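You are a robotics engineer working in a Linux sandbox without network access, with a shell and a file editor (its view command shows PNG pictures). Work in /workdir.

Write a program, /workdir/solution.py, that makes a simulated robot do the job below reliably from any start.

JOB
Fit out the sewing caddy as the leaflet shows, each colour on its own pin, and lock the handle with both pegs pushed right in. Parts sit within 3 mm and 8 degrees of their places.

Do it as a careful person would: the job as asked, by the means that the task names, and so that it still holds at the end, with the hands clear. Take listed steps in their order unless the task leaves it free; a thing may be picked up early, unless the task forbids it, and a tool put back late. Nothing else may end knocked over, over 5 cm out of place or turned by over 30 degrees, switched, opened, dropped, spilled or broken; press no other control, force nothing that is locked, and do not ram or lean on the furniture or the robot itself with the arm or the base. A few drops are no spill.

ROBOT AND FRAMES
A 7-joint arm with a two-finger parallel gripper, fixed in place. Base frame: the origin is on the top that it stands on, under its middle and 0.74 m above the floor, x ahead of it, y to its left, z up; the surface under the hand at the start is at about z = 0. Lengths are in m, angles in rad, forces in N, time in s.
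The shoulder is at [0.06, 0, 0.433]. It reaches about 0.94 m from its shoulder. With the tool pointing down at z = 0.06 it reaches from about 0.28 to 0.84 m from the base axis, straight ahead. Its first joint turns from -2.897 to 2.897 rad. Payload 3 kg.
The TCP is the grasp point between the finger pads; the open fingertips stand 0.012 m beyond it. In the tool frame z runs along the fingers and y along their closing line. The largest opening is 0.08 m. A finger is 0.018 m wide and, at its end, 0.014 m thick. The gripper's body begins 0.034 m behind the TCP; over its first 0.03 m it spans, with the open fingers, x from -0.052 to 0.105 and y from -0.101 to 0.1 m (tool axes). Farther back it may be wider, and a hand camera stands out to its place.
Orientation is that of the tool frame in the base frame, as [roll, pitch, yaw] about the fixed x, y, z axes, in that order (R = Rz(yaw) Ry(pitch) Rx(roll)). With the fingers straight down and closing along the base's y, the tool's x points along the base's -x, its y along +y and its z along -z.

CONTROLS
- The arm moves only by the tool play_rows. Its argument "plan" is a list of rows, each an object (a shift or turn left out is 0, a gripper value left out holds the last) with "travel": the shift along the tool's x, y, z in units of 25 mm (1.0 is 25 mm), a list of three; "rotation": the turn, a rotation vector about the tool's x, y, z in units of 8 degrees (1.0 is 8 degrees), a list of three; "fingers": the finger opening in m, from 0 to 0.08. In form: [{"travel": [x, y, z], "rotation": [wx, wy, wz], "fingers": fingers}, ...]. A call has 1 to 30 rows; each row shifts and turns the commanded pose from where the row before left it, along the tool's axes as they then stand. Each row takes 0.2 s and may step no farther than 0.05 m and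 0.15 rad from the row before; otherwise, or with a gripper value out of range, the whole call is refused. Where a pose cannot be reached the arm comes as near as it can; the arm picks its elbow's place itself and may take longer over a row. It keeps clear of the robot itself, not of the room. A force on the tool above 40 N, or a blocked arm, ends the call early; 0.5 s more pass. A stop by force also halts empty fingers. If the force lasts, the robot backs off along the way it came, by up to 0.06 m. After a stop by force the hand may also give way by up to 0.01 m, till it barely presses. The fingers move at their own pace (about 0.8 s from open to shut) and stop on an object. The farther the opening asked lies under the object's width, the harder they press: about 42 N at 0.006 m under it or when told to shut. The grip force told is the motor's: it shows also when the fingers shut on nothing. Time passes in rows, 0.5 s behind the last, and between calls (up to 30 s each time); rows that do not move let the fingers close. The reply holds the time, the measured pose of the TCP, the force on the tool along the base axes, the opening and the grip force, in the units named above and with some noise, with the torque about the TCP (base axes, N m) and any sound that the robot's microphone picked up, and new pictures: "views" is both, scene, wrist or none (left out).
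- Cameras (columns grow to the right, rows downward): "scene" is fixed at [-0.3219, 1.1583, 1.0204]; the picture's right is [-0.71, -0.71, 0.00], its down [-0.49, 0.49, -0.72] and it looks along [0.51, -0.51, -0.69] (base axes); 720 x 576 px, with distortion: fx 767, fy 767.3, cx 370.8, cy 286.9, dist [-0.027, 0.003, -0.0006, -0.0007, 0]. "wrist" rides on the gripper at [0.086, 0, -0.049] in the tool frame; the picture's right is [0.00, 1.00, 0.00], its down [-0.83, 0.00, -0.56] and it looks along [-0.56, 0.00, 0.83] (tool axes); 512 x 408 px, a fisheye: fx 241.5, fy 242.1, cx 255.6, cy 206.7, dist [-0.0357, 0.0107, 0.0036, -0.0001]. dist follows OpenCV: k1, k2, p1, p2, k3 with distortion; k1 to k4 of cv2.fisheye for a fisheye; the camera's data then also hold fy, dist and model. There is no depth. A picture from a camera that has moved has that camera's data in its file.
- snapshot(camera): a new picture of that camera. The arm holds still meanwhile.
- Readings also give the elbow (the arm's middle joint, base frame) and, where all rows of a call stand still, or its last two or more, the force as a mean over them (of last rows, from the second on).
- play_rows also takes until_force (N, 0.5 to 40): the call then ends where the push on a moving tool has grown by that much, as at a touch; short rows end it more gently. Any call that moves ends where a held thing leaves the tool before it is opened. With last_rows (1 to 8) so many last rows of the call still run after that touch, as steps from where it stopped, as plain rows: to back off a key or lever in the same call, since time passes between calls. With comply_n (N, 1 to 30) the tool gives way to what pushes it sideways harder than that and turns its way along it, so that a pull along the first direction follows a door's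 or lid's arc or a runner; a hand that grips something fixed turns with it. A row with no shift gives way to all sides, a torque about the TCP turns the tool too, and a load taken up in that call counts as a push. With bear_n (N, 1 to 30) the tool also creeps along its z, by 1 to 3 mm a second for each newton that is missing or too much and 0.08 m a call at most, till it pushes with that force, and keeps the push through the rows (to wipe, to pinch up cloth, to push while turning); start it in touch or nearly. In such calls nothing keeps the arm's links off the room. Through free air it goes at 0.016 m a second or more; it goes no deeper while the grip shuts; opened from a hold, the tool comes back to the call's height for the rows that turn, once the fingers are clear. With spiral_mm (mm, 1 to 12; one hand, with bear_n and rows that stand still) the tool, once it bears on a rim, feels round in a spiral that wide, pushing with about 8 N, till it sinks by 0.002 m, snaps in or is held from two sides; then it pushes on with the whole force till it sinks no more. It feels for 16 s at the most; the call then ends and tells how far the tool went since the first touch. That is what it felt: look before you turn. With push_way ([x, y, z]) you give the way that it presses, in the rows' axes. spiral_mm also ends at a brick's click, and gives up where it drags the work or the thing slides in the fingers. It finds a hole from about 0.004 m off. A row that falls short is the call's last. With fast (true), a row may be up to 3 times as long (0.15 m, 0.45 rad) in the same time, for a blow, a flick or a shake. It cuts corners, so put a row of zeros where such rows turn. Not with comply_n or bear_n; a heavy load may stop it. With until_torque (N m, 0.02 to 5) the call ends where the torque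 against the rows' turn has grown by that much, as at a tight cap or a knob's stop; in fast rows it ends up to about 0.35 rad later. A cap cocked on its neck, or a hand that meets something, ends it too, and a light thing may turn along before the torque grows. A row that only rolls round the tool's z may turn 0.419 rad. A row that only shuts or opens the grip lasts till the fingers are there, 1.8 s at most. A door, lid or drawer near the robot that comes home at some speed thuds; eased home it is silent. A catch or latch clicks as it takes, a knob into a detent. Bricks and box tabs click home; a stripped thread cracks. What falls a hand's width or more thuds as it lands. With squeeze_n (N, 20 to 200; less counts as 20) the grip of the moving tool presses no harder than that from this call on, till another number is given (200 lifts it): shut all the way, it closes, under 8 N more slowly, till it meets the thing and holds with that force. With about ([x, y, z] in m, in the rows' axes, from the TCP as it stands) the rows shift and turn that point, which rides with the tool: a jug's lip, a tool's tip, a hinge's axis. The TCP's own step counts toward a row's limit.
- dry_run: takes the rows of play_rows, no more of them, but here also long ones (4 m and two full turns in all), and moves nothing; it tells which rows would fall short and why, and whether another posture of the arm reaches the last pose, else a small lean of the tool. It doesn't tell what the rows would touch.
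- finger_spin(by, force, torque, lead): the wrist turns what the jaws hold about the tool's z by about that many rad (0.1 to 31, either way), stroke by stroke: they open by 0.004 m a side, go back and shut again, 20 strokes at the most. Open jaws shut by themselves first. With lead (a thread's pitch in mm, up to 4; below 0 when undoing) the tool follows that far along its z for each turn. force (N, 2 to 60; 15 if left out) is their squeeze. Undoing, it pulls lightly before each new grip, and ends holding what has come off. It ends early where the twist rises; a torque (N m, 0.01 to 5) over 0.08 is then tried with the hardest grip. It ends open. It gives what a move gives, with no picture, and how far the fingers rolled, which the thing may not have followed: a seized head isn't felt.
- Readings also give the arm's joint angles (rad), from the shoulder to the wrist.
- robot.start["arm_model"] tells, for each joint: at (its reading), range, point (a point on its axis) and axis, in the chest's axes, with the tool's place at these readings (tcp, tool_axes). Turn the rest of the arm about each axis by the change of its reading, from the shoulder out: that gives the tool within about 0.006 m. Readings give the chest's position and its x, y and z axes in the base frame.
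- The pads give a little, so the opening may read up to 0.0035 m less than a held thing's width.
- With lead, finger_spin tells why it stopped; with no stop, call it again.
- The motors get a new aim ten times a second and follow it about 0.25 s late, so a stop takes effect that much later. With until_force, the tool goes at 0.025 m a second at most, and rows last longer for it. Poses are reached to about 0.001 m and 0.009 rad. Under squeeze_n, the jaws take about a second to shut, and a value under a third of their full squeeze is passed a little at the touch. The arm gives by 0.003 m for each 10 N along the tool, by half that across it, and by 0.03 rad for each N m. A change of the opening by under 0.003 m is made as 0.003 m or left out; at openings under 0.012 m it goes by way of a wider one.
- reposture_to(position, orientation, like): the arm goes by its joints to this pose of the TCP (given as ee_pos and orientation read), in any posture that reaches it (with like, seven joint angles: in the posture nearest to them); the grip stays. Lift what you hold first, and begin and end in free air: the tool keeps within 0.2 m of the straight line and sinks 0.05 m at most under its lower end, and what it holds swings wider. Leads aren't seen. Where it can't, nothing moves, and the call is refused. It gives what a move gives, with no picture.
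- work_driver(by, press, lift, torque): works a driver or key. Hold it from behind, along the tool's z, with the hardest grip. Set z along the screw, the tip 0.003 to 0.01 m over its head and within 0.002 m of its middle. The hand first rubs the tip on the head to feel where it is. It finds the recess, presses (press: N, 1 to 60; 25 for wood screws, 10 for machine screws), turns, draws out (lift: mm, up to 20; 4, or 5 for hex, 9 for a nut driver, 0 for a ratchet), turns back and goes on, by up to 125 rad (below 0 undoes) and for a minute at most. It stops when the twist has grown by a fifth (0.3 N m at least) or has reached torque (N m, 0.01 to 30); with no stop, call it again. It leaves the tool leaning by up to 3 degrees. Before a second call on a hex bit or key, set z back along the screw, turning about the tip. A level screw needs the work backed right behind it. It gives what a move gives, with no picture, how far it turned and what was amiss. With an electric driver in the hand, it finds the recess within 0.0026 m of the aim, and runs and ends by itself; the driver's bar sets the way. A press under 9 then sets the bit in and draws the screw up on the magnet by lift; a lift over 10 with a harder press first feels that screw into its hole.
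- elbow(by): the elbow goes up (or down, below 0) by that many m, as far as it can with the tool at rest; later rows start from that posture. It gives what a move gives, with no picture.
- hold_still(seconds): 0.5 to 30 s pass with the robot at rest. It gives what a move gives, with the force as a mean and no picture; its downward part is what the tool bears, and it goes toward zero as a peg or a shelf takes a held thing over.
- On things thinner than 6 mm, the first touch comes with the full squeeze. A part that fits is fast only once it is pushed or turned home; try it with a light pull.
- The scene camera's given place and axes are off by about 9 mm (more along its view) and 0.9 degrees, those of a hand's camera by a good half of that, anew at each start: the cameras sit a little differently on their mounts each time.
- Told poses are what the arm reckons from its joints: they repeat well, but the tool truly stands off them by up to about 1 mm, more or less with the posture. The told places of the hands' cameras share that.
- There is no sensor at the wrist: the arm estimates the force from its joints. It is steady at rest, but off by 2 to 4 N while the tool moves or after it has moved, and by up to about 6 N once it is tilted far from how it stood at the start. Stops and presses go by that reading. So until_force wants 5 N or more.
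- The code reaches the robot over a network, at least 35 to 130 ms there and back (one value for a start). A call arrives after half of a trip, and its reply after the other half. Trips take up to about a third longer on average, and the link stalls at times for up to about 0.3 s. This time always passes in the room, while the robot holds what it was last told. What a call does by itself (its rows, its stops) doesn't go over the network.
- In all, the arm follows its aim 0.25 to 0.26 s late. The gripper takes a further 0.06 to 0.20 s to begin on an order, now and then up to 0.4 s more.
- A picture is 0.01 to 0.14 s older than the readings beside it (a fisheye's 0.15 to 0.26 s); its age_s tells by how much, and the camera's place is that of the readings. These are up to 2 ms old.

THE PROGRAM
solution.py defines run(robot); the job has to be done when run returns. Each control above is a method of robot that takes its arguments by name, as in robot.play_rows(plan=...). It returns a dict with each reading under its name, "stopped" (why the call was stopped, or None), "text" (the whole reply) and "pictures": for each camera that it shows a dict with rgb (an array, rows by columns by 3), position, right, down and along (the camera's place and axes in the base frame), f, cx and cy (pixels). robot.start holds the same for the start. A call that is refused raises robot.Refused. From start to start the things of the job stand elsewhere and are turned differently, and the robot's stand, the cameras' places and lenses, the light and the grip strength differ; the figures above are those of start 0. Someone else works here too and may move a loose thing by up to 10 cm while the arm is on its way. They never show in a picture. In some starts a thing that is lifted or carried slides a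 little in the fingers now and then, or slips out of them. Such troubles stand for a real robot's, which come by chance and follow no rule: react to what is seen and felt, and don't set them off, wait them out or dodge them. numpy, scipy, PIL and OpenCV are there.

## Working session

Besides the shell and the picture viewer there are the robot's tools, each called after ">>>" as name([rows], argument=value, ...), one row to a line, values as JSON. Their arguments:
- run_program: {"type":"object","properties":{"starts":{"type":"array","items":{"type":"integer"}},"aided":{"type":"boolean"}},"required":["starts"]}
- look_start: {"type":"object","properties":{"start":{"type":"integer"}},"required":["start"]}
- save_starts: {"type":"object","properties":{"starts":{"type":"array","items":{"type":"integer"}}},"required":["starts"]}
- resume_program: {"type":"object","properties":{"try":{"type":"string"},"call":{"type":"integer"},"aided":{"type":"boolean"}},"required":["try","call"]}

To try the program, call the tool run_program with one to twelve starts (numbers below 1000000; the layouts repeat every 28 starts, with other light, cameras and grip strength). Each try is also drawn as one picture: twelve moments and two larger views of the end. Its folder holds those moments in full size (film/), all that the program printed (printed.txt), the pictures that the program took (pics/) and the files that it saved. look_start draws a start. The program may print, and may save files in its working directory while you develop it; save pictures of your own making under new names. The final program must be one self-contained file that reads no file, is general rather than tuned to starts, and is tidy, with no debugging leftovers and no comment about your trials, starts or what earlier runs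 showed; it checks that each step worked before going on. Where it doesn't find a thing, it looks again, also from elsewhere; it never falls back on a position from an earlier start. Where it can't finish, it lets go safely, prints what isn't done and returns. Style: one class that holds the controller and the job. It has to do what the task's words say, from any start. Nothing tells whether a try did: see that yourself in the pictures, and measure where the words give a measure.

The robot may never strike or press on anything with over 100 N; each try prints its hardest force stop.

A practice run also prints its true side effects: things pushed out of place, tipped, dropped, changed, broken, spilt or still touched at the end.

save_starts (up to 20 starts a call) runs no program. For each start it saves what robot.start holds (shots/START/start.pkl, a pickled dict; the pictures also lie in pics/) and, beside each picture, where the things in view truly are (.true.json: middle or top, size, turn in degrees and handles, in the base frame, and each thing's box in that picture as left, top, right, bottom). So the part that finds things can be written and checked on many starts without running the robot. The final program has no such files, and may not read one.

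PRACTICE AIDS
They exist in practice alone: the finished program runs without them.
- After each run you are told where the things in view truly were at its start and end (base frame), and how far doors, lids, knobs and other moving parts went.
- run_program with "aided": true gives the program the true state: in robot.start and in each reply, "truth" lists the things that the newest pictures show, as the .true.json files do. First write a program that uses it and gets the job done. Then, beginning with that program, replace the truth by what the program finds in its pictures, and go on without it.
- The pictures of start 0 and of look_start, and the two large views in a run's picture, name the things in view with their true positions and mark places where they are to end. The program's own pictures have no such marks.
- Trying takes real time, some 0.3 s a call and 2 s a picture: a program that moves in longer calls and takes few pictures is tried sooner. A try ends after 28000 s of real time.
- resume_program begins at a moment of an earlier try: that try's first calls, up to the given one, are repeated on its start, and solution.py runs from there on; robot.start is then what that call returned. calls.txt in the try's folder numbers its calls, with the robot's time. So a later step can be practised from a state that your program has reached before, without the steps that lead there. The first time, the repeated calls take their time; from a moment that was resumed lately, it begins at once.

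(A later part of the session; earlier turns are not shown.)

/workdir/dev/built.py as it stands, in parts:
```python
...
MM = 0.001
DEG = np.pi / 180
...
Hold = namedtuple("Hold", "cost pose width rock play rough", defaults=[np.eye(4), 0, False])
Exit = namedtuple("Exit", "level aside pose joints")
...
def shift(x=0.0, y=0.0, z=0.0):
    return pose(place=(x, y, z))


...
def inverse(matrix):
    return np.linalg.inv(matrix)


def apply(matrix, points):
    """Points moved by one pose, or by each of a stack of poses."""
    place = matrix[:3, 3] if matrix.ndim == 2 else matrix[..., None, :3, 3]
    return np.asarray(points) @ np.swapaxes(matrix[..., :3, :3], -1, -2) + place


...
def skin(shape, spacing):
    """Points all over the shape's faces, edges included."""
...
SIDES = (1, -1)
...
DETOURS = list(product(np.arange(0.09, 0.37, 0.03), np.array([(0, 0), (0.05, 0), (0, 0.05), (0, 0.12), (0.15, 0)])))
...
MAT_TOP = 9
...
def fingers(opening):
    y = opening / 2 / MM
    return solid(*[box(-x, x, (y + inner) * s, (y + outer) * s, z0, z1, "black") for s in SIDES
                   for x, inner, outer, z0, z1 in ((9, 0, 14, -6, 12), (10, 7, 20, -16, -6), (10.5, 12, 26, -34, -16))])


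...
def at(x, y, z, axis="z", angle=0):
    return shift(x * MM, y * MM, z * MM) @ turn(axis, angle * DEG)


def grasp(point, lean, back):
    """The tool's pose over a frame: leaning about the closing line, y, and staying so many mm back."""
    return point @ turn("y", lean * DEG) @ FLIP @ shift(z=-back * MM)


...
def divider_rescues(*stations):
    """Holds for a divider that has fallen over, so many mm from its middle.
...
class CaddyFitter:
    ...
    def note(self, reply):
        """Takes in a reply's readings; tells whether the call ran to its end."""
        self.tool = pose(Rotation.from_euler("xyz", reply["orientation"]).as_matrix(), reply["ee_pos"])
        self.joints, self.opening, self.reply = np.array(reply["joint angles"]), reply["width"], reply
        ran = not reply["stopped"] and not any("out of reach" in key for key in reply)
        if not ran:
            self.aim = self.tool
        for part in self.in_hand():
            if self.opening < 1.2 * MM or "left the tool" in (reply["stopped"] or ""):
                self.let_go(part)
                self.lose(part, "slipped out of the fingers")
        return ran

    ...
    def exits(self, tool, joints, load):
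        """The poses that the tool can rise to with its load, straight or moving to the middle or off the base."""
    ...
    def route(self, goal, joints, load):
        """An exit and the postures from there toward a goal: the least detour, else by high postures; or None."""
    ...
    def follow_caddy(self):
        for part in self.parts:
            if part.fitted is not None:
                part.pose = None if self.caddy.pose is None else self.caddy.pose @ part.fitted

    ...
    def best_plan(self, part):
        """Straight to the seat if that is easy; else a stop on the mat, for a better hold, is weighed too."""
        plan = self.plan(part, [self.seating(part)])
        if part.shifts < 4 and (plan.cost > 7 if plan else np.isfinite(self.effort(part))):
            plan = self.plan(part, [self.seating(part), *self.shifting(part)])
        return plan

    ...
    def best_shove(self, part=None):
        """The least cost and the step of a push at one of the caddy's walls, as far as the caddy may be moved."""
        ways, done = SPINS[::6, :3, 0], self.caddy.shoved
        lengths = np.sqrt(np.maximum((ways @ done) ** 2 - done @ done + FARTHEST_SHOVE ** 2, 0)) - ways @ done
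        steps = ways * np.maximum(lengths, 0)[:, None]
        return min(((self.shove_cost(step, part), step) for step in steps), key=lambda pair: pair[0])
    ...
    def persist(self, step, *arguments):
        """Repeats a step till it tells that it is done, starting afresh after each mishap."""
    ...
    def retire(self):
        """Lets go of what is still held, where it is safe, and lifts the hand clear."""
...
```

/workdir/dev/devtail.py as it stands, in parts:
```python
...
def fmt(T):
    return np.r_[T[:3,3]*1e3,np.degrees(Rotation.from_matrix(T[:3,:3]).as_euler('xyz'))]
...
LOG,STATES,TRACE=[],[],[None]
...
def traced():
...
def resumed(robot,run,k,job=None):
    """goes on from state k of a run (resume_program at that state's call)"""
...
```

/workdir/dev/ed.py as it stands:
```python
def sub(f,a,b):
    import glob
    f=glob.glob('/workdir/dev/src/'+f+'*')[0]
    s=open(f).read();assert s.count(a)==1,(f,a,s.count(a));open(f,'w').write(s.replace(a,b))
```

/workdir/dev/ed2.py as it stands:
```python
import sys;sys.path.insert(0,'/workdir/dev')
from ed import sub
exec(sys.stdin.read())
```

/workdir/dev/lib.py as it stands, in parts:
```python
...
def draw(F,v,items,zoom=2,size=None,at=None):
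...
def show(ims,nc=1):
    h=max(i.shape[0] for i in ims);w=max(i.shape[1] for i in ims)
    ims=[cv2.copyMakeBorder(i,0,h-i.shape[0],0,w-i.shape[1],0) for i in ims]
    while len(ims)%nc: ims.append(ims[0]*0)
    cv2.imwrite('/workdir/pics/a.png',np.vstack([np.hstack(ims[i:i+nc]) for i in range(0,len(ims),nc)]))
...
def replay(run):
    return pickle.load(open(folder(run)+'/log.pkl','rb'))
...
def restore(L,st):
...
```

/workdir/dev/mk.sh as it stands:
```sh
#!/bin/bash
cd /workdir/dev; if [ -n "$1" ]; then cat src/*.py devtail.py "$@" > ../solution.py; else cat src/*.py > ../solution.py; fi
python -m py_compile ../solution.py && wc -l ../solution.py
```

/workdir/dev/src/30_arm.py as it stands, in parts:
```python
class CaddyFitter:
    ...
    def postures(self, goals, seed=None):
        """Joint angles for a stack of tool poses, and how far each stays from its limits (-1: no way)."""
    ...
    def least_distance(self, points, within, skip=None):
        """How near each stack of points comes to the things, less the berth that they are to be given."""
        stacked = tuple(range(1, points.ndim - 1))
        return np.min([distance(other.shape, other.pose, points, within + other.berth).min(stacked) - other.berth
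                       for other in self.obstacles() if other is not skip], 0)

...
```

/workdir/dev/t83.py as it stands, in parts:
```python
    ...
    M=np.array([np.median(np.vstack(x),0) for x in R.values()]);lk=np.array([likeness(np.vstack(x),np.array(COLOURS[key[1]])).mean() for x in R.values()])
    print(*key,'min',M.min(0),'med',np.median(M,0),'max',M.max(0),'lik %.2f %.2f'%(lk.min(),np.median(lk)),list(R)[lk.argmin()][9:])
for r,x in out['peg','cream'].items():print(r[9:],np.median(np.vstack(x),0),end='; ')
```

```bash
cd /workdir/dev; cp -r src /tmp/src_ctx13a; python ed2.py <<'E'
sub('20_','product((6, 10, 12), range(-24, 25, 12))','product((6, 10, 12), (0, 12, -12, 18, -18, 24, -24))')
sub('20_','divider_rescues(20, 60, 100)','divider_rescues(20, 60, 100, 116)')
sub('20_','divider_rescues(20, 60))','divider_rescues(20, 55, 72))')
E
cat > t131.py <<'E'
from lib import *
L,S=replay('048_343');F,V,(p,)=restore(L,S[10]);C=F.caddy.pose
print(fmt(inverse(F.mat.pose)@p.pose),fmt(inverse(F.mat.pose)@C))
t=time.time();print(F.best_plan(p),time.time()-t)
traced();TRACE[0]=sys.stdout
t=time.time();c,step=F.best_shove(p);print(c,step,time.time()-t)
F.caddy.pose=C@shift(*step);F.follow_caddy();pl=F.best_plan(p)
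if pl: print(pl.cost,fmt(pl.hold.pose),pl.errand.entry,pl.errand.cost)
E
OMP_NUM_THREADS=1 python t131.py; sed -n 1,60p ../runs/048_start343/trace.txt | cut -c1-200
```

```text
[  0.91   7.9   24.36 110.51  -0.12  -0.02] [   0.18 -140.46    9.01   -0.16   -0.05   -0.04]
None 4.924121379852295
    shove_cost [45.  0.  0.] inf cpu 0
    shove_cost [ 0. 45.  0.] inf cpu 0
    shove_cost [-45.   0.   0.] 26.9 cpu 20
    shove_cost [ -0. -45.   0.] inf cpu 4
26.9359048881969 [-0.04  0.    0.  ] 25.371732473373413
  plan long divider cpu 1 None
  plan long divider cpu 3 cost 20.5 hold [116.   6.  16.  72.   0.   0.] pick cost 2.5 tilt 3 errand 7.0
20.474685071117747 [116.     6.28  15.96  72.     0.     0.  ] 0 7
    caddy err[0.2 0.1 0.1] tilt 0/0 dyaw -0.0 s0
    found s1 cpu 63
      long divider 0.51 err[ 0.6  0.  -0.2] tilt 1/0 dyaw 0.5
      cross divider 0.54 err[-0.   0.1  0.2] tilt 1/0 dyaw -0.0
      cross divider 0.58 err[0.  0.  0.1] tilt 1/0 dyaw -0.0
      red reel 0.56 err[-0.  -0.3  0.3] tilt 180/0
      orange reel 0.57 err[-0.1 -0.1  0.2] tilt 180/0
      yellow reel 0.55 err[-0.2 -0.2  0.3] tilt 180/0
      green reel 0.53 err[ 0.2 -0.5  0.3] tilt 0/0
      blue reel 0.51 err[-0.1 -0.2  0.2] tilt 0/0
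      purple reel 0.53 err[ 0.1 -0.3  0.3] tilt 180/0
      pincushion 0.49 err[-1.  -0.5 -0.3] tilt 20/21
      thimble 0.33 err[-0.3 -0.8 -1.8] tilt 87/92
      needle case 0.31 err[-0.2 -0.1  0.3] tilt 0/0
      bobbin 0.47 err[-0.1 -0.3  0.1] tilt 180/0
      handle 0.49 err[ 0.   0.2 -0.6] tilt 0/0 dyaw -0.2
      peg 0.44 err[  49.7 -415.9   10.4] tilt 93/2
      peg 0.30 err[-0.1 -0.8 -0. ] tilt 93/2
== room #32 t59 s2
  -> cpu 6
== long divider #32 t59 s3
  plan long divider cpu 1 cost 2.7 hold [  0.   0.  35. 180.   0.   0.] pick cost 2.7 tilt 7 errand 0.0
  take long divider #32 t59 s4
    track long divider  0.58 err[-0.   0.4 -0.1] tilt 1/0 dyaw 0.0 s5
    width 5.6 force 22.5
  insert long divider #40 t106 s6
      #41 play_rows stopped in row 3: the held thing left the tool; the commanded pose is   F [2.5, -0.4, -0.2]
    LOSE long divider slipped out of the fingers #41 t109 s7
  recover #41 t109
== long divider #43 t113 s8
  search long divider #43 t113 s9
    found s10 cpu 25
      long divider 0.62 err[-0.7  0.2 -0.7] tilt 111/114 dyaw -0.0
  plan long divider cpu 1 None
  make_way long divider #57 t138 s11
  plan long divider cpu 1 None
  plan long divider cpu 1 None
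  plan long divider cpu 1 None
  plan long divider cpu 1 None
    shove_cost [45.  0.  0.] inf cpu 0
    shove_cost [ 0. 45.  0.] inf cpu 0
    shove_cost [-45.   0.   0.] inf cpu 3
    shove_cost [ -0. -45.   0.] inf cpu 3
    FAIL there is no way to grasp the long divider
  recover #57 t138
== long divider #57 t138 s12
  search long divider #57 t138 s13
    found s14 cpu 2
      long divider 0.69 err[-0.7  0.2 -0.1] tilt 111/114 dyaw -0.0
  plan long divider cpu 1 None
  make_way long divider #70 t198 s15
  plan long divider cpu 1 None
  plan long divider cpu 1 None
  plan long divider cpu 1 None
  plan long divider cpu 1 None
    shove_cost [45.  0.  0.] inf cpu 0
    shove_cost [ 0. 45.  0.] inf cpu 0
    shove_cost [-45.   0.   0.] inf cpu 3
    shove_cost [ -0. -45.   0.] inf cpu 3
    FAIL there is no way to grasp the long divider
```

```bash
cd /workdir/dev; cat t125.py; OMP_NUM_THREADS=1 python t125.py 048_348 516 534 | cut -c1-260; grep -n "#5[12][0-9]" ../runs/048_start348/trace.txt | cut -c1-220; cat t130.py
```

```text
from lib import *
L,S=replay(sys.argv[1])
for n in range(int(sys.argv[2]),int(sys.argv[3])+1):
    nm,kw,r=L[n];print(n,nm,len(kw.get('plan',[])),kw.get('plan',[{}])[0].get('fingers'),r.get('time'),r.get('ee_pos'),r.get('width'),r.get('gripper_force'),r.get('wrist_force'),(r.get('stopped') or '')[:60])
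516 play_rows 26 None 1313.1 [0.2093, 0.5965, 0.0885] 0.0215 39.0 [-2.0, -0.7, 5.6] 
517 play_rows 4 None 1314.5 [0.2092, 0.5969, 0.0885] 0.0215 39.0 [-2.8, -3.9, 14.4] 
518 play_rows 26 None 1320.3 [0.2096, 0.5969, 0.0885] 0.0215 38.7 [-1.9, -1.4, 8.3] 
519 play_rows 5 None 1321.8 [0.2095, 0.597, 0.0885] 0.0215 39.2 [-4.0, -5.0, 19.2] 
520 play_rows 1 0.027499999999999997 1323.7 [0.2095, 0.5969, 0.0885] 0.0273 0.0 [-1.3, 0.5, 0.9] 
521 play_rows 12 None 1326.7 [0.1861, 0.6211, 0.1024] 0.0273 0.1 [-0.7, -0.8, 0.4] 
522 play_rows 2 None 1327.7 [0.1861, 0.621, 0.1024] 0.0273 0.1 [-0.5, -0.8, 0.4] 
523 play_rows 1 0.028 1332.0 [0.1862, 0.621, 0.1024] 0.0273 0.0 [-0.6, -0.8, 0.3] 
524 play_rows 6 None 1335.5 [0.1859, 0.6221, 0.2398] 0.0273 0.0 [-0.6, -1.2, -0.3] 
525 reposture_to 0 None 1340.1 [0.3344, 0.1879, 0.2402] 0.0273 0.2 [0.3, 0.4, -0.8] 
526 play_rows 9 None 1343.6 [0.2926, 0.1596, 0.0895] 0.0273 0.1 [-0.3, 0.6, 0.1] 
527 play_rows 2 None 1344.6 [0.2925, 0.1596, 0.0896] 0.0273 0.1 [-0.3, 0.7, -0.4] 
528 play_rows 3 None 1345.8 [0.2931, 0.1585, 0.0573] 0.0273 0.1 [-0.2, 0.4, -0.9] 
529 play_rows 19 None 1349.2 [0.2929, 0.1588, 0.0413] 0.0273 0.1 [-1.1, 0.5, 0.2] stopped in row 10: the arm was blocked (forearm on something
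530 play_rows 1 0.034300000000000004 1350.2 [0.2929, 0.1588, 0.0413] 0.0343 0.0 [-1.3, 0.6, 0.1] 
531 play_rows 12 None 1353.1 [0.2929, 0.1585, 0.0814] 0.0343 0.2 [-0.9, 0.3, 0.0] 
532 play_rows 1 0.08 1354.3 [0.2929, 0.1585, 0.0813] 0.08 0.1 [-0.4, 0.2, -0.3] 
533 play_rows 3 None 1356.6 [0.3339, 0.1869, 0.1204] 0.08 0.0 [-0.6, 0.3, -0.7] 
534 reposture_to 0 None 1362.3 [0.2471, 0.3072, 0.1737] 0.08 0.1 [0.4, -0.1, 0.2] 
281:      #511 play_rows stopped in row 5: the force on the tool changed by as much as was aske  F [-1.5, -1.6, 1.1]
284:      #515 play_rows stopped in row 17: the force on the tool changed by as much as was ask  F [-1.1, 0.1, 1.1]
285:    release #519 t1322 off [0.6 1.5 0.8] F [-4.0, -5.0, 19.2]
289:== bobbin #522 t1328 s169
291:  take bobbin #522 t1328 s170
293:      #529 play_rows stopped in row 10: the arm was blocked (forearm on something outside);  F [-1.1, 0.5, 0.2]
294:    LOSE bobbin cannot be got at #529 t1349 s172
295:  recover #529 t1349
from lib import *
tot=0
for f in sorted(glob.glob('/workdir/runs/04[178]_*/log.pkl')):
    L,S=pickle.load(open(f,'rb'));F=restore(L,S[1])[0];out=[]
    for p in F.parts:p.pose=None
    J=[(n,np.array(r['joint angles']),nm) for n,(nm,kw,r) in enumerate(L) if 'joint angles' in r];A=np.array([j for _,j,_ in J]);E=F.elbow_room(A)
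    for k in range(1,len(J)):
        n,j,nm=J[k];d=j-J[k-1][1];tot+=nm=='reposture_to'
        if nm=='play_rows' and abs(d[2])>.7:out.append('#%d q2 %.2f>%.2f q3 %.2f>%.2f q4 %.2f e%.0f'%(n,J[k-1][1][1],j[1],J[k-1][1][2],j[2],j[3],E[k]*1e3))
    print(f.split('/')[3],'minelbow %.0f max|q3| %.1f'%(E.min()*1e3,np.abs(A[:,2]).max()),'; '.join(out[:4]),len(out),flush=True)
print(tot)
```

```bash
cd /workdir/dev; cat > x_res343.py <<'E'
def run(robot):
    def job(F):
        for p in F.parts[:2]:F.persist(F.install,p)
        F.retire()
    resumed(robot,'048_start343',8,job)
E
./mk.sh x_res343.py; head -50 ../runs/048_start343/calls.txt | tail -10
```

```text
1895 ../solution.py
41 109.2 s play_rows
42 110.2 s play_rows
43 113.2 s play_rows
44 114.8 s play_rows
45 117.6 s reposture_to
46 118.8 s play_rows
47 119.7 s play_rows
48 123.4 s reposture_to
49 124.8 s play_rows
50 125.7 s play_rows
```

>>> resume_program(try="048_start343", call=43, aided=true)

```text
start 343: the program ran to its end; ended at 859 s after 243 calls; force stops 0; side effects: none; picture: runs/049_start343/film.png
truly, at the start (base frame, m): sewing caddy middle [0.278, 0.35, 0.042], turned -90.0 degrees; long divider middle [0.433, 0.35, 0.027], turned -90.0 degrees; cross divider middle [0.373, 0.625, 0.027], turned 0.0 degrees; cross divider middle [0.373, 0.565, 0.027], turned 0.0 degrees; red cotton reel middle [0.394, 0.074, 0.035], turned -1.0 degrees; orange cotton reel middle [0.261, 0.157, 0.035], turned 83.0 degrees; yellow cotton reel middle [0.438, 0.075, 0.035], turned -90.0 degrees; green cotton reel middle [0.363, 0.14, 0.035], turned -90.0 degrees; blue cotton reel middle [0.288, 0.075, 0.035], turned -90.0 degrees; purple cotton reel middle [0.438, 0.14, 0.035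], turned -90.0 degrees; wound bobbin middle [0.348, 0.068, 0.015], turned 115.0 degrees; pincushion middle [0.307, -0.024, 0.034], turned -50.0 degrees; needle case middle [0.428, 0.01, 0.046], turned -90.0 degrees; steel thimble middle [0.395, -0.033, 0.01], turned -9.0 degrees; carrying handle middle [0.328, 0.688, 0.072], turned 0.0 degrees; locking peg middle [0.12, 0.579, 0.009], turned 121.0 degrees
truly, at the end (base frame, m): sewing caddy middle [0.279, 0.392, 0.042], turned -91.0 degrees; long divider middle [0.279, 0.392, 0.047], turned 89.0 degrees; cross divider middle [0.373, 0.626, 0.027], turned 0.0 degrees; cross divider middle [0.278, 0.349, 0.047], turned -1.0 degrees; red cotton reel middle [0.394, 0.075, 0.035], turned -1.0 degrees; orange cotton reel middle [0.261, 0.158, 0.035], turned 83.0 degrees; yellow cotton reel middle [0.438, 0.076, 0.035], turned -90.0 degrees; green cotton reel middle [0.363, 0.141, 0.035], turned -90.0 degrees; blue cotton reel middle [0.288, 0.076, 0.035], turned -90.0 degrees; purple cotton reel middle [0.438, 0.141, 0.035], turned -90.0 degrees; wound bobbin middle [0.348, 0.069, 0.015], turned 115.0 degrees; pincushion middle [0.306, -0.024, 0.034], turned -50.0 degrees; needle case middle [0.428, 0.011, 0.046], turned -90.0 degrees; steel thimble middle [0.395, -0.033, 0.01], turned -9.0 degrees; carrying handle middle [0.328, 0.689, 0.072], turned 0.0 degrees; locking peg middle [0.12, 0.579, 0.009], turned 121.0 degrees
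Trying again: the long divider slipped out of the fingers.
Trying again: the long divider did not come between the fingers.
Trying again: the long divider did not come between the fingers.
Trying again: the long divider did not come between the fingers.
Trying again: the long divider did not come between the fingers.
```

```bash
cd /workdir/dev; cat > t132.py <<'E'
from lib import *
L,S=replay('048_348')
for n in range(523,535):
    nm,kw,r=L[n];print(n,nm,np.round(r['joint angles'],2),np.round(kw.get('like',[]),2),r['orientation'],r['elbow'])
F,V,(p,)=restore(L,S[170]);pl=F.best_plan(p);print(pl.cost,pl.pick.joints,fmt(pl.pick.first))
load=np.vstack([F.palm_points, skin(fingers(F.opening), 8 * MM)])
for e in F.exits(pl.pick.first,pl.pick.joints,load):print('%.2f %.2f'%(e.level,e.aside),e.joints)
o,st=F.route(pl.pick.first,pl.pick.joints,load);print(o.level,o.aside,st)
E
OMP_NUM_THREADS=1 python t132.py
```

```text
523 play_rows [ 1.57  1.33  0.03  0.86 -0.68  1.78 -0.56] [] [-3.079, -1.032, -0.869] [0.0581, 0.327, 0.4272]
524 play_rows [ 1.57  1.03  0.04  1.07 -0.69  1.87 -0.62] [] [-3.08, -1.039, -0.866] [0.058, 0.313, 0.5251]
525 reposture_to [ 1.3  -0.32 -0.83  2.92 -0.5   0.49 -3.5 ] [ 1.27 -0.31 -0.8   2.92 -0.48  0.49 -3.52] [-3.142, -0.002, 1.306] [0.1062, -0.0599, 0.751]
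526 play_rows [ 2.8  -0.53 -2.59  2.74 -1.79  0.27 -2.5 ] [] [-3.142, -0.002, 1.306] [0.282, -0.0329, 0.671]
527 play_rows [ 2.8  -0.53 -2.59  2.74 -1.79  0.27 -2.5 ] [] [-3.142, -0.002, 1.306] [0.2809, -0.033, 0.6709]
528 play_rows [ 2.69 -0.72 -2.53  2.68 -1.94  0.42 -2.44] [] [-3.142, -0.002, 1.306] [0.3128, -0.0709, 0.627]
529 play_rows [ 2.49 -0.89 -2.41  2.67 -1.99  0.6  -2.52] [] [-3.142, -0.002, 1.306] [0.3203, -0.128, 0.5839]
530 play_rows [ 2.49 -0.89 -2.41  2.67 -1.99  0.6  -2.52] [] [-3.142, -0.002, 1.306] [0.3203, -0.128, 0.5839]
531 play_rows [ 2.36 -0.79 -2.27  2.76 -1.86  0.6  -2.61] [] [-3.142, -0.002, 1.306] [0.2911, -0.1391, 0.618]
532 play_rows [ 2.36 -0.79 -2.27  2.76 -1.86  0.6  -2.61] [] [-3.142, -0.002, 1.306] [0.2911, -0.139, 0.6172]
533 play_rows [ 2.34 -0.7  -2.11  2.72 -1.55  0.59 -2.8 ] [] [-3.14, 0.0, 1.304] [0.276, -0.121, 0.646]
534 reposture_to [ 1.57  0.15 -0.67  2.84 -0.95  0.03  0.84] [ 1.55  0.15 -0.65  2.84 -0.96  0.03  0.84] [-3.009, 0.157, -2.108] [0.1121, 0.11, 0.736]
2.6139584498125994 [ 0.79  0.44 -0.32  2.93 -0.59 -0.24 -3.38] [292.78 159.66  90.33 179.99   0.    75.  ]
0.09 0.00 [ 0.79  0.44 -0.32  2.93 -0.59 -0.24 -3.38]
0.09 0.05 [ 0.83  0.42 -0.17  2.89 -0.4  -0.18 -3.38]
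0.09 0.05 [ 0.6   0.43 -0.12  2.81 -0.51 -0.1  -3.45]
0.09 0.12 [ 0.43  0.48  0.06  2.61 -0.48  0.06 -3.48]
0.09 0.15 [ 0.97  0.44 -0.01  2.74 -0.14 -0.03 -3.35]
0.12 0.00 [ 0.69  0.27 -0.24  2.98 -0.55 -0.12 -3.45]
0.12 0.05 [ 0.75  0.27 -0.1   2.94 -0.38 -0.07 -3.42]
0.12 0.05 [ 0.48  0.3  -0.01  2.85 -0.5  -0.   -3.48]
0.12 0.12 [ 0.3   0.38  0.19  2.64 -0.51  0.14 -3.47]
0.12 0.15 [ 0.93  0.32  0.02  2.77 -0.14  0.05 -3.35]
0.15 0.05 [ 0.5   0.12  0.15  2.97 -0.37  0.05 -3.44]
0.15 0.05 [ 0.16  0.17  0.3   2.88 -0.5   0.11 -3.49]
0.15 0.12 [ 0.06  0.29  0.42  2.67 -0.53  0.24 -3.46]
0.15 0.15 [ 0.85  0.2   0.1   2.8  -0.15  0.14 -3.35]
0.18 0.12 [-0.23  0.22  0.73  2.69 -0.47  0.32 -3.51]
0.18 0.15 [ 0.79  0.08  0.18  2.82 -0.07  0.24 -3.41]
0.21 0.15 [ 1.05 -0.03 -0.06  2.84 -0.01  0.34 -3.46]
0.24 0.05 [ 1.27 -0.31 -0.8   2.92 -0.48  0.49 -3.52]
0.24 0.15 [ 1.16 -0.14 -0.18  2.84 -0.06  0.45 -3.42]
0.27 0.05 [ 1.17 -0.49 -0.53  3.   -0.42  0.62 -3.41]
0.27 0.05 [ 1.25 -0.45 -0.77  2.9  -0.53  0.64 -3.48]
0.27 0.15 [ 1.18 -0.24 -0.21  2.82 -0.09  0.56 -3.39]
0.30 0.05 [ 1.17 -0.61 -0.52  2.97 -0.42  0.76 -3.4 ]
0.30 0.05 [ 1.25 -0.56 -0.75  2.88 -0.55  0.77 -3.46]
0.30 0.12 [ 1.37 -0.3  -0.81  2.68 -0.34  0.7  -3.6 ]
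0.30 0.15 [ 1.18 -0.33 -0.21  2.81 -0.11  0.67 -3.38]
0.33 0.00 [ 1.17 -0.88 -0.68  2.98 -0.61  1.01 -3.4 ]
0.33 0.05 [ 1.19 -0.7  -0.5   2.94 -0.41  0.89 -3.39]
0.33 0.05 [ 1.26 -0.66 -0.72  2.85 -0.55  0.9  -3.44]
0.33 0.12 [ 1.4  -0.4  -0.82  2.65 -0.41  0.81 -3.55]
0.33 0.15 [ 1.19 -0.41 -0.21  2.78 -0.12  0.77 -3.37]
0.36 0.00 [ 1.2  -0.96 -0.65  2.93 -0.58  1.13 -3.39]
0.36 0.05 [ 1.2  -0.78 -0.49  2.89 -0.4   1.   -3.38]
0.36 0.05 [ 1.27 -0.74 -0.7   2.81 -0.54  1.02 -3.43]
0.36 0.12 [ 1.41 -0.49 -0.81  2.62 -0.44  0.92 -3.51]
0.36 0.15 [ 1.19 -0.48 -0.21  2.74 -0.12  0.87 -3.36]
0.24 0.0 [array([ 1.27, -0.31, -0.8 ,  2.92, -0.48,  0.49, -3.52])]
```

```bash
cd /workdir/dev; grep -v "shove_cost\|None$" ../runs/049_start343/trace.txt | cut -c1-190 | head -120
```

```text
== long divider #1 t113 s0
  search long divider #1 t113 s1
    found s2 cpu 29
      long divider 0.62 err[-1.4  0.2  0.6] tilt 118/114 dyaw 0.0
  make_way long divider #14 t137 s3
  shove [-45.   0.   0.] #14 t137 [   0.2 -140.5    9.    -0.2   -0.    -0. ] s4
    caddy err[-0.3  0.4 -0.3] tilt 0/0 dyaw -0.4 s5
   -> [ -43.3 -140.6    8.5   -0.1   -0.    -0.4]
  -> False cpu 91
== long divider #34 t219 s6
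  search long divider #34 t219 s7
    found s8 cpu 2
      long divider 0.66 err[-0.4  0.1  0.1] tilt 116/114 dyaw -0.0
  plan long divider cpu 3 cost 25.1 hold [116.   4.  16.  66.   0.   0.] pick cost 4.1 tilt 2 errand 7.0
  take long divider #47 t249 s9
    track long divider  0.59 err[-0.1  0.3  0.3] tilt 116/114 dyaw -0.1 s10
      #55 play_rows stopped in row 8: the held thing left the tool; the commanded pose is   F [1.4, -2.1, 0.5]
    LOSE long divider slipped out of the fingers #55 t290 s11
  recover #55 t290
== long divider #57 t294 s12
  search long divider #57 t294 s13
    found s14 cpu 27
      long divider 0.57 err[-1.2 -0.2 -0.5] tilt 90/90 dyaw 0.1
  plan long divider cpu 4 cost 20.1 hold [116.  12.  18.  90.   0.   0.] pick cost 3.9 tilt 0 errand 7.0
  take long divider #71 t324 s15
    track long divider  0.59 err[-1.1  0.5 -0.4] tilt 90/90 dyaw 0.2 s16
    width 35.0 force 22.1
  set_down long divider #79 t374 s17
    track long divider held 0.62 err[0.3 0.4 0.5] tilt 90/90 dyaw -0.3 s18
    release #85 t388 off [131.4  15.1  89.9] F [1.3, 1.0, 4.7]
  -> False cpu 61
== long divider #87 t393 s19
  search long divider #87 t393 s20
    found s21 cpu 2
      long divider 0.55 err[-0.8  0.5 -0.3] tilt 88/90 dyaw -0.4
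  plan long divider cpu 1 cost 5.3 hold [-100.    0.   35.  180.  -20.    0.] pick cost 2.8 tilt 50 errand 0.0
  take long divider #100 t416 s22
    track long divider  0.53 err[-1.1  1.1 -0.3] tilt 88/90 dyaw -0.5 s23
    LOSE long divider did not come between the fingers #107 t432 s24
  recover #107 t432
== long divider #109 t436 s25
  search long divider #109 t436 s26
    found s27 cpu 34
      long divider 0.55 err[-0.4 -0.2 -0.3] tilt 88/90 dyaw -0.4
  plan long divider cpu 2 cost 7.4 hold [100.   0.  35. 180.   0.   0.] pick cost 5.1 tilt 46 errand 0.0
  plan long divider cpu 3 cost 8.5 hold [100.   0.  35. 180.   0.   0.] pick cost 6.2 tilt 46 errand 0.0
  take long divider #123 t463 s28
    track long divider  0.57 err[ 0.1  0.3 -0.3] tilt 88/90 dyaw -0.3 s29
    LOSE long divider did not come between the fingers #130 t511 s30
  recover #130 t511
== long divider #132 t516 s31
  search long divider #132 t516 s32
    found s33 cpu 36
      long divider 0.54 err[-0.5  0.5 -0.4] tilt 89/90 dyaw -0.4
  plan long divider cpu 2 cost 7.4 hold [-100.    0.   35.  180.    0.    0.] pick cost 4.9 tilt 47 errand 0.0
  plan long divider cpu 2 cost 7.4 hold [-100.    0.   35.  180.    0.    0.] pick cost 4.9 tilt 47 errand 0.0
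  take long divider #146 t543 s34
    track long divider  0.55 err[-0.7  0.6 -0.5] tilt 89/90 dyaw -0.5 s35
    LOSE long divider did not come between the fingers #153 t587 s36
  recover #153 t587
== long divider #155 t592 s37
  search long divider #155 t592 s38
    found s39 cpu 38
      long divider 0.54 err[-1.   0.4 -0.2] tilt 90/90 dyaw 0.5
  plan long divider cpu 6 cost 13.8 hold [-115.    0.   39.  180.   20.    0.] pick cost 5.8 tilt 51 errand 0.0
  plan long divider cpu 6 cost 12.3 hold [-115.    0.   39.  180.   20.    0.] pick cost 4.8 tilt 51 errand 0.0
  take long divider #169 t619 s40
    track long divider  0.62 err[-1.2  0.3 -0.5] tilt 90/90 dyaw 0.4 s41
    LOSE long divider did not come between the fingers #176 t663 s42
  recover #176 t663
== long divider #178 t667 s43
  search long divider #178 t667 s44
    found s45 cpu 37
      long divider 0.54 err[-0.6 -0.3 -0.3] tilt 89/90 dyaw -0.4
  plan long divider cpu 3 cost 8.2 hold [-59.   0.  39. 180.  20.   0.] pick cost 3.6 tilt 50 errand 0.0
  plan long divider cpu 3 cost 9.2 hold [ 60.   0.  35. 180. -20.   0.] pick cost 6.0 tilt 50 errand 0.0
  take long divider #192 t698 s46
    track long divider  0.58 err[-1.2 -0.  -0.3] tilt 89/90 dyaw -0.4 s47
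    width 5.9 force 22.1
  insert long divider #200 t748 s48
    track caddy  0.55 err[-0.  -0.1 -0.1] tilt 0/0 dyaw 0.2 s49
    track long divider held 0.58 err[-0.3  1.7 -7.6] tilt 1/1 dyaw -0.3 s50
    track caddy  0.58 err[ 0.1 -0.1  0. ] tilt 0/0 dyaw 0.1 s51
    track long divider held 0.60 err[-0.1  1.5 -8.4] tilt 1/1 dyaw 0.2 s52
    release #209 t772 off [ 1.  -0.5  0.4] F [2.7, 1.1, -0.8]
    track caddy  0.57 err[ 0.  -0.3  0.1] tilt 0/0 dyaw 0.1 s53
    seat long divider 0.54 [0.4 0.7 1.8] err[ 0.4 -0.2  0.4] tilt 2/0 dyaw -0.1 s54
  -> True cpu 72
== cross divider #215 t784 s55
  plan cross divider cpu 0 cost 0.0 hold [ 18.   0.  33. 180.   0.   0.] pick cost 0.0 tilt 1 errand 0.0
  take cross divider #215 t784 s56
    track cross divider  0.71 err[-0.3 -0.2  0.3] tilt 1/0 dyaw -0.1 s57
    width 5.6 force 21.8
  insert cross divider #223 t805 s58
    track caddy  0.58 err[-0.2 -0.4  0.2] tilt 0/0 dyaw 0.1 s59
    track cross divider held 0.51 err[-0.4 -0.3  1.1] tilt 1/0 dyaw -0.0 s60
    track caddy  0.57 err[-0.2 -0.4  0.3] tilt 0/0 dyaw 0.2 s61
    track cross divider held 0.55 err[-0.3  0.2  2.2] tilt 1/1 dyaw -0.2 s62
      #232 play_rows stopped in row 16: the force on the tool changed by as much as was ask  F [-0.2, 1.2, 1.0]
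    release #236 t842 off [1.  1.3 0.4] F [-2.1, -5.1, 18.6]
    track caddy  0.56 err[-1.1 -0.5  0.2] tilt 0/0 dyaw 0.1 s63
    seat cross divider 0.63 [0.3 0.1 1.4] err[-0.5  0.6  0.3] tilt 1/0 dyaw 0.2 s64
  -> True cpu 8
  recover #243 t856
END #244 t859 cpu 470 rss 911
```

View /workdir/runs/049_start343/film.png

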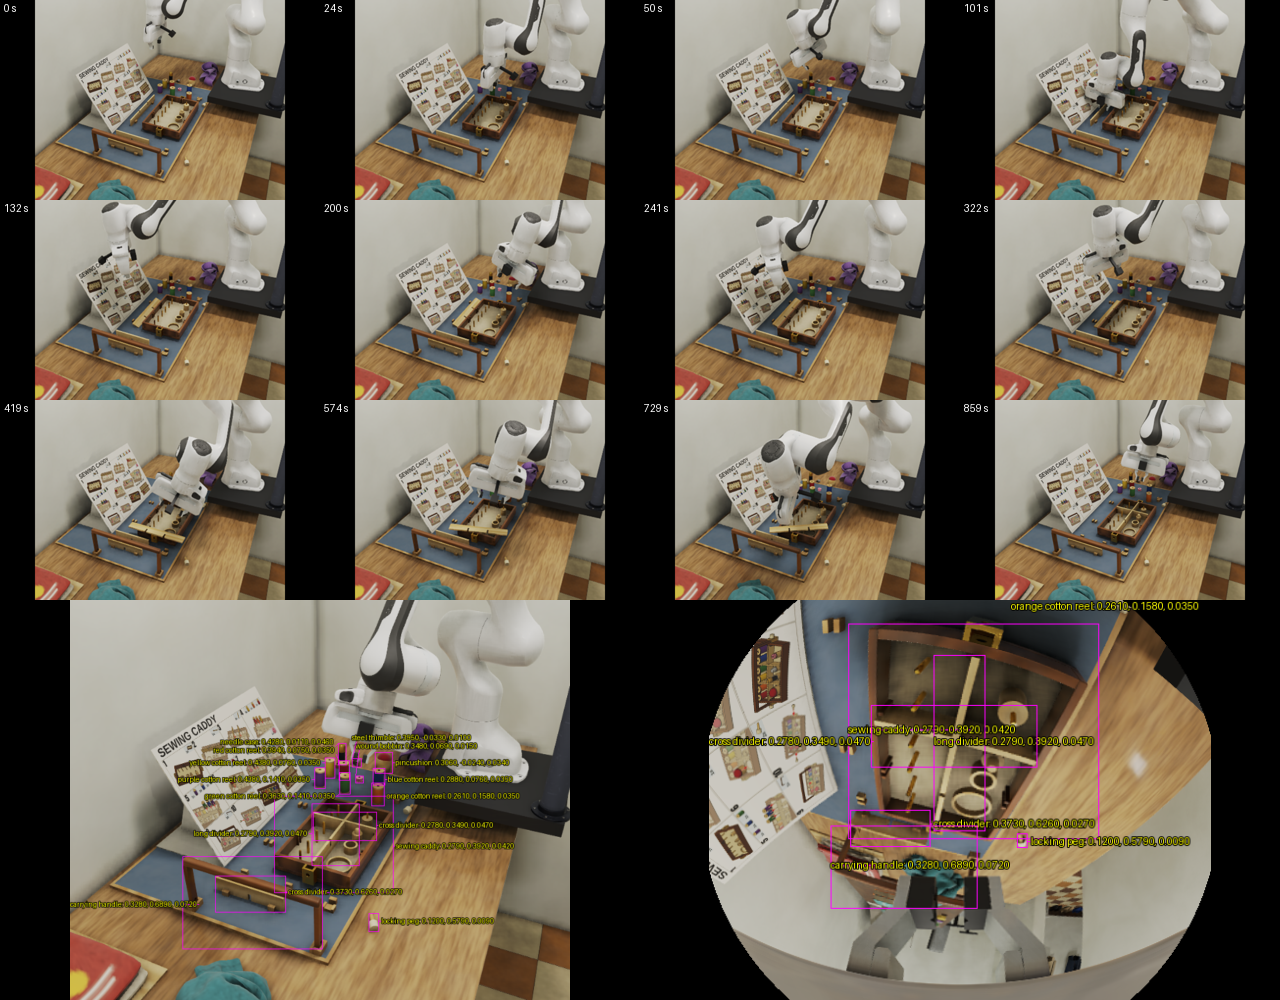

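```bash
cd /workdir/dev; for a in 104 127 150 173 196; do OMP_NUM_THREADS=1 python t125.py 049_343 $a $((a+4)) | cut -c1-200; echo; done; cat > t133.py <<'E'
from lib import *
L,S=replay('049_343');L0,S0=replay('048_343');L[0]=L0[0]
ims=[]
for k in (23,29,47):
    F,V,(p,)=restore(L,S[k]);print(fmt(inverse(F.caddy.pose)@p.pose),fmt(inverse(p.pose)@F.tool))
    ims.append(draw(F,V[0],[p],1.2))
show(ims,3)
E
OMP_NUM_THREADS=1 python t133.py; ls ../runs/049_start343/film
```

```text
104 play_rows 2 None 424.9 [0.1559, 0.5656, 0.1264] 0.0721 0.0 [0.2, 1.2, 3.7] 
105 play_rows 3 None 426.1 [0.1671, 0.5448, 0.1046] 0.0721 0.1 [1.7, 0.9, 3.9] 
106 play_rows 19 None 430.5 [0.1783, 0.5225, 0.0835] 0.0721 0.0 [-0.1, 1.4, 2.3] 
107 play_rows 1 0.0 431.9 [0.1782, 0.5226, 0.0835] 0.0 17.5 [-0.1, 1.3, 2.2] 
108 play_rows 1 0.007 432.9 [0.1782, 0.5226, 0.0835] 0.0059 0.1 [0.0, 1.3, 2.2] 

127 play_rows 2 None 504.1 [0.1734, 0.5447, 0.1289] 0.0728 0.1 [0.7, 0.1, 2.1] 
128 play_rows 3 None 505.4 [0.1765, 0.5226, 0.1059] 0.0728 0.2 [1.1, 2.3, 3.5] 
129 play_rows 19 None 509.7 [0.179, 0.4996, 0.0835] 0.0728 0.1 [-0.6, -0.7, 2.5] 
130 play_rows 1 0.0 511.1 [0.179, 0.4996, 0.0834] 0.0 14.2 [-0.6, -0.7, 2.5] 
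131 play_rows 1 0.007 512.6 [0.179, 0.4996, 0.0834] 0.0059 0.1 [-0.6, -0.7, 2.4] 

150 play_rows 2 None 580.1 [0.1701, 0.5235, 0.1282] 0.0721 0.0 [0.3, 0.1, 1.5] 
151 play_rows 3 None 581.4 [0.1757, 0.5002, 0.1064] 0.0721 0.1 [1.0, 0.0, 1.5] 
152 play_rows 19 None 585.8 [0.1816, 0.4781, 0.0839] 0.0721 0.0 [1.3, 0.8, 3.0] 
153 play_rows 1 0.0 587.4 [0.1815, 0.4781, 0.0838] 0.0 17.1 [1.2, 0.7, 3.0] 
154 play_rows 1 0.007 588.3 [0.1815, 0.4781, 0.0838] 0.0059 0.0 [1.2, 0.7, 3.0] 

173 play_rows 2 None 656.0 [0.1749, 0.5049, 0.1271] 0.0721 0.1 [1.4, 0.9, 2.8] 
174 play_rows 3 None 657.3 [0.1738, 0.4786, 0.1068] 0.0721 0.1 [1.0, 1.2, 2.8] 
175 play_rows 19 None 661.7 [0.1724, 0.4542, 0.0861] 0.0721 0.0 [1.0, 0.4, 0.8] 
176 play_rows 1 0.0 663.1 [0.1728, 0.454, 0.0861] 0.0 12.2 [0.3, 0.6, 1.5] 
177 play_rows 1 0.007 664.1 [0.1727, 0.4539, 0.0861] 0.0059 0.2 [0.3, 0.5, 1.5] 

196 play_rows 2 None 737.6 [0.2906, 0.5499, 0.1253] 0.0721 0.1 [4.6, 0.7, 5.2] 
197 play_rows 3 None 738.9 [0.3114, 0.5362, 0.1049] 0.0721 0.1 [1.3, 0.6, 3.1] 
198 play_rows 19 None 743.3 [0.3318, 0.5233, 0.0838] 0.0721 0.1 [2.9, 0.2, 3.6] 
199 play_rows 1 0.0 745.0 [0.3318, 0.5238, 0.0847] 0.0059 21.9 [1.7, 2.7, 5.3] 
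200 play_rows 13 None 748.2 [0.3317, 0.5228, 0.1198] 0.0059 22.1 [3.6, -0.1, 4.3] 

[-113.65   -0.78   52.43   88.37    0.01  -90.04] [ 122.37   63.43   59.4  -136.38  -14.81  166.4 ]
[-102.99    1.72   52.43   88.37    0.07  -82.91] [100.42  65.98  62.31 137.75  -0.     0.13]
[-86.14   9.59  52.65  88.99   0.   -58.97] [ -38.11   62.84   60.39 -136.58  -14.81  166.13]
00_0s.png
01_24s.png
02_50s.png
03_101s.png
04_132s.png
05_200s.png
06_241s.png
07_322s.png
08_419s.png
09_574s.png
10_729s.png
11_859s.png
```

```bash
cd /workdir/dev; python ed2.py <<'E'
sub('20_','''def divider_rescues(*stations):
    """Holds for a divider that has fallen over, so many mm from its middle.

    It is pinched across its width, or, where a finger can get under its top edge, rocked up by the
    closing jaws till it lies flat between them.
    """
    holds = []
    for x, s in product(np.outer(stations, SIDES).ravel(), SIDES):
        for back, rock, lean in product((0, 4), (20, 32, 42), (0, 20, -20)):
            lift = 33 * np.tan(rock * DEG)
            holds.append(Hold(2 + back / 2, grasp(at(x, 0, 35), lean, back), 6 * MM,
                              at(0, 0, 35, "x", rock * s) @ at(0, -lift * s, -35), 2 * lift * MM))
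        for back, skew in product((6, 10, 12), (0, 12, -12, 18, -18, 24, -24)):
            over = grasp(at(x, 0, 18, "x", 90 * s + skew), 0, back - 0.3 * abs(skew))
            holds.append(Hold(0.5 + back / 4 + abs(skew) / 10, over, 36 * MM))
    return holds
''','''def divider_rescues(inner, outer):
    """Holds for a divider that has fallen over, so many mm from its middle.

    It is pinched across its width. Or, where a finger can get under its top edge, it is rocked up by the
    closing jaws till it lies flat between them; but not near an end, where it would swivel away.
    """
    holds = []
    for x, s, t, back, rock, lean in product(inner, SIDES, SIDES, (0, 4), (20, 32, 42), (0, 20, -20)):
        lift = 33 * np.tan(rock * DEG)
        holds.append(Hold(1.5 + x / 40 + back / 2, grasp(at(x * t, 0, 35), lean, back), 6 * MM,
                          at(0, 0, 35, "x", rock * s) @ at(0, -lift * s, -35), 2 * lift * MM))
    for x, s, t, back, skew in product(inner + outer, SIDES, SIDES, (6, 10, 12), (0, 12, -12, 18, -18, 24, -24)):
        over = grasp(at(x * t, 0, 18, "x", 90 * s + skew), 0, back - 0.3 * abs(skew))
        holds.append(Hold(x / 80 + back / 4 + abs(skew) / 10, over, 36 * MM))
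    return holds
''')
sub('20_','divider_rescues(20, 60, 100, 116)','divider_rescues((20, 60), (100, 116))')
sub('20_','''               rest=at(30 * s - 245, -44.5, MAT_TOP, "z", 90), rescues=divider_rescues(20, 55, 72)) for s in SIDES],''',
'''               rest=at(30 * s - 245, -44.5, MAT_TOP, "z", 90), rescues=divider_rescues((20, 40), (60, 72)))
          for s in SIDES],''')
sub('00_','"level aside pose joints"','"level cost pose joints"')
sub('30_','''        """The poses that the tool can rise to with its load, straight or moving to the middle or off the base."""
''','''        """The poses that the tool can rise to with its load, straight or moving to the middle or off the base.

        Dearer are those that twist the upper arm or lead past a joint's limit, where the elbow may swing round.
        """
''')
sub('30_','''        raised, margins = self.postures(vias, joints)
        room = self.least_distance(apply(np.linspace(tool, vias, 8).reshape(-1, 4, 4), load), 8 * MM).reshape(8, -1)
        return [Exit(level, sum(step), via, joints if np.allclose(via, tool) else posture)
                for (level, step), via, posture, margin, free in zip(DETOURS, vias, raised, margins, room.T)
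                if np.allclose(via, tool) or margin > 0.03 and free.min() > free[0] - 2 * MM]
''','''        lines = np.linspace(tool, vias, 9)
        raised, margins = self.postures(vias, joints)
        room = self.least_distance(apply(np.vstack(lines), load), 8 * MM).reshape(len(lines), -1)
        stays = np.array([np.allclose(via, tool) for via in vias])
        strain = 0.4 * np.maximum(np.abs(raised[:, 2]) - 0.35, 0) + 0.2 * (self.postures(lines[4], joints)[1] < 0.06)
        return [Exit(level, 0, tool, joints) if stays[k] else Exit(level, sum(step) + strain[k], vias[k], raised[k])
                for k, (level, step) in enumerate(DETOURS)
                if stays[k] or margins[k] > 0.03 and room[:, k].min() > room[0, k] - 2 * MM]
''')
sub('30_','pair[0].level + pair[0].aside + pair[1].aside','pair[0].level + pair[0].cost + pair[1].cost')
E
sed -i 's/e\.aside/e.cost/; s/o\.aside/o.cost/; s/^for n in range(523,535)/for n in []/' t132.py; OMP_NUM_THREADS=1 python t132.py | tail -42; grep -n "aside" src/30_arm.py
```

```text
2.6139584498125994 [ 0.79  0.44 -0.32  2.93 -0.59 -0.24 -3.38] [292.78 159.66  90.33 179.99   0.    75.  ]
0.09 0.00 [ 0.79  0.44 -0.32  2.93 -0.59 -0.24 -3.38]
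0.09 0.05 [ 0.83  0.42 -0.17  2.89 -0.4  -0.18 -3.38]
0.09 0.05 [ 0.6   0.43 -0.12  2.81 -0.51 -0.1  -3.45]
0.09 0.12 [ 0.43  0.48  0.06  2.61 -0.48  0.06 -3.48]
0.09 0.15 [ 0.97  0.44 -0.01  2.74 -0.14 -0.03 -3.35]
0.12 0.00 [ 0.69  0.27 -0.24  2.98 -0.55 -0.12 -3.45]
0.12 0.05 [ 0.75  0.27 -0.1   2.94 -0.38 -0.07 -3.42]
0.12 0.05 [ 0.48  0.3  -0.01  2.85 -0.5  -0.   -3.48]
0.12 0.12 [ 0.3   0.38  0.19  2.64 -0.51  0.14 -3.47]
0.12 0.15 [ 0.93  0.32  0.02  2.77 -0.14  0.05 -3.35]
0.15 0.05 [ 0.5   0.12  0.15  2.97 -0.37  0.05 -3.44]
0.15 0.05 [ 0.16  0.17  0.3   2.88 -0.5   0.11 -3.49]
0.15 0.15 [ 0.06  0.29  0.42  2.67 -0.53  0.24 -3.46]
0.15 0.15 [ 0.85  0.2   0.1   2.8  -0.15  0.14 -3.35]
0.18 0.27 [-0.23  0.22  0.73  2.69 -0.47  0.32 -3.51]
0.18 0.15 [ 0.79  0.08  0.18  2.82 -0.07  0.24 -3.41]
0.21 0.15 [ 1.05 -0.03 -0.06  2.84 -0.01  0.34 -3.46]
0.24 0.43 [ 1.27 -0.31 -0.8   2.92 -0.48  0.49 -3.52]
0.24 0.15 [ 1.16 -0.14 -0.18  2.84 -0.06  0.45 -3.42]
0.27 0.32 [ 1.17 -0.49 -0.53  3.   -0.42  0.62 -3.41]
0.27 0.42 [ 1.25 -0.45 -0.77  2.9  -0.53  0.64 -3.48]
0.27 0.35 [ 1.18 -0.24 -0.21  2.82 -0.09  0.56 -3.39]
0.30 0.32 [ 1.17 -0.61 -0.52  2.97 -0.42  0.76 -3.4 ]
0.30 0.41 [ 1.25 -0.56 -0.75  2.88 -0.55  0.77 -3.46]
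0.30 0.50 [ 1.37 -0.3  -0.81  2.68 -0.34  0.7  -3.6 ]
0.30 0.15 [ 1.18 -0.33 -0.21  2.81 -0.11  0.67 -3.38]
0.33 0.33 [ 1.17 -0.88 -0.68  2.98 -0.61  1.01 -3.4 ]
0.33 0.31 [ 1.19 -0.7  -0.5   2.94 -0.41  0.89 -3.39]
0.33 0.40 [ 1.26 -0.66 -0.72  2.85 -0.55  0.9  -3.44]
0.33 0.51 [ 1.4  -0.4  -0.82  2.65 -0.41  0.81 -3.55]
0.33 0.35 [ 1.19 -0.41 -0.21  2.78 -0.12  0.77 -3.37]
0.36 0.32 [ 1.2  -0.96 -0.65  2.93 -0.58  1.13 -3.39]
0.36 0.30 [ 1.2  -0.78 -0.49  2.89 -0.4   1.   -3.38]
0.36 0.39 [ 1.27 -0.74 -0.7   2.81 -0.54  1.02 -3.43]
0.36 0.50 [ 1.41 -0.49 -0.81  2.62 -0.44  0.92 -3.51]
0.36 0.35 [ 1.19 -0.48 -0.21  2.74 -0.12  0.87 -3.36]
0.18 0.0 [array([ 0.79,  0.08,  0.18,  2.82, -0.07,  0.24, -3.41])]
207:        spine = [wrist + share * forearm + aside * axes[:, 5] for share, aside in FOREARM]
```

```bash
cd /workdir/dev; sed -i 's/04\[178\]_/04[78]_/' t130.py; OMP_NUM_THREADS=1 timeout 550 python t130.py | cut -c1-260
```

```text
047_start301 minelbow 35 max|q3| 0.9 #418 q2 0.23>0.41 q3 0.87>-0.26 q4 2.85 e35 1
047_start304 minelbow 35 max|q3| 0.9 #432 q2 0.16>0.50 q3 -0.34>0.50 q4 2.77 e35; #540 q2 0.57>0.05 q3 -0.20>0.67 q4 2.90 e35 2
047_start307 minelbow 35 max|q3| 0.5  0
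047_start331 minelbow 35 max|q3| 1.1 #343 q2 0.53>0.74 q3 -1.13>-0.29 q4 2.83 e35 1
047_start342 minelbow 35 max|q3| 0.5  0
047_start358 minelbow 35 max|q3| 0.7  0
047_start371 minelbow 35 max|q3| 0.5  0
047_start376 minelbow 26 max|q3| 1.1 #498 q2 0.17>0.48 q3 0.32>-0.49 q4 2.87 e35; #504 q2 0.64>0.18 q3 -0.52>0.43 q4 2.87 e35 2
048_start315 minelbow 35 max|q3| 1.8 #606 q2 0.61>0.13 q3 0.53>1.78 q4 2.78 e35 1
048_start328 minelbow 35 max|q3| 0.9  0
048_start343 minelbow 35 max|q3| 0.4  0
048_start345 minelbow 35 max|q3| 0.4  0
048_start348 minelbow -34 max|q3| 2.6 #500 q2 0.84>0.51 q3 -0.64>-1.80 q4 2.92 e35; #526 q2 -0.32>-0.53 q3 -0.83>-2.59 q4 2.74 e35 2
048_start350 minelbow 35 max|q3| 0.5 #438 q2 0.16>0.47 q3 0.30>-0.49 q4 2.92 e35 1
048_start376 minelbow 35 max|q3| 0.8 #429 q2 0.17>0.47 q3 0.30>-0.48 q4 2.88 e35; #435 q2 0.64>0.19 q3 -0.51>0.44 q4 2.87 e35 2
048_start398 minelbow 35 max|q3| 2.2 #429 q2 -0.41>-0.87 q3 0.90>2.17 q4 2.73 e35 1
1692
```

```bash
cd /workdir/dev; python ed2.py <<'E'
sub('30_','''                    return arrived
''','''                    return arrived and abs(self.joints[2]) < TWISTED_ARM
''')
sub('15_','STRETCHED_ELBOW = 0.47\n','STRETCHED_ELBOW, TWISTED_ARM = 0.47, 1.5\n')
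E
(OMP_NUM_THREADS=1 timeout 560 python fake.py "[12]" 0 > /tmp/f1.txt 2>&1 &  OMP_NUM_THREADS=1 timeout 560 python fake.py "[7]" 1 > /tmp/f2.txt 2>&1; wait); cat /tmp/f1.txt /tmp/f2.txt; ls ../shots | sort -n | tr '\n' ' '
```

```text
12 fitted 16 calls 597 looks 128 t 1075 cpu 399 | [45.  0.] 0.1/14.0; [ 0. 45.] 0.1/20.5; [-45.   0.] 0.1/inf; [ -0. -45.] 0.1/inf; handle 1+2.6(t41)+1.9+e7; DOWN [ 0 35] t0; thimble 1+4.6(t50)+8.4+e14; DOWN [ 194 -115] t106; thimble 1+4.9(t45)+0.6+e18; DOWN [ 184 -107] t22; peg 2+7.6(t13)+0.4+e7; DOWN [180 -85] t90 |  | The caddy is fitted out and its handle locked.
7 fitted 16 calls 581 looks 123 t 1055 cpu 456 | tour 9; DOWN [-20  35] t0; thimble 1+5.9(t26)+3.4+e8; DOWN [-280 -163] t12; [45.  0.] 3.7/inf; [ 0. 45.] 2.4/47.2; [-45.   0.] 4.4/28.6; [ -0. -45.] 0.1/inf; peg 3+6.9(t45)+0.5+e7; DOWN [230 -48] t90 |  | The caddy is fitted out and its handle locked.
0 1 2 3 4 5 6 7 8 9 10 11 12 13 14 15 16 17 18 19 20 21 22 23 24 25 26 27 28 29 30 31 100 101 102 103 104 105 106 107 108 109 110 111 112 113 114 115 116 117 118 119 230 280 282 287 289 301 306 307 308 309 310 311 312 313 314 315 316 317 318 319 320 321 322 323 324 325 326 327 328 329 330 331 332 333 334 335 336 337 338 339 340 341 342 343 344 345 346 347 348 349 350 351 352 353 354 355 356 357 358 359 360 361 362 363 364 365 366 367 368 369 370 371 372 373 374 375 376 377 378 379 380 381 382 383 384 385 386 387 388 389 390 391 392 393 394 395 396 397 398 399 400 401 402 403 404 
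```

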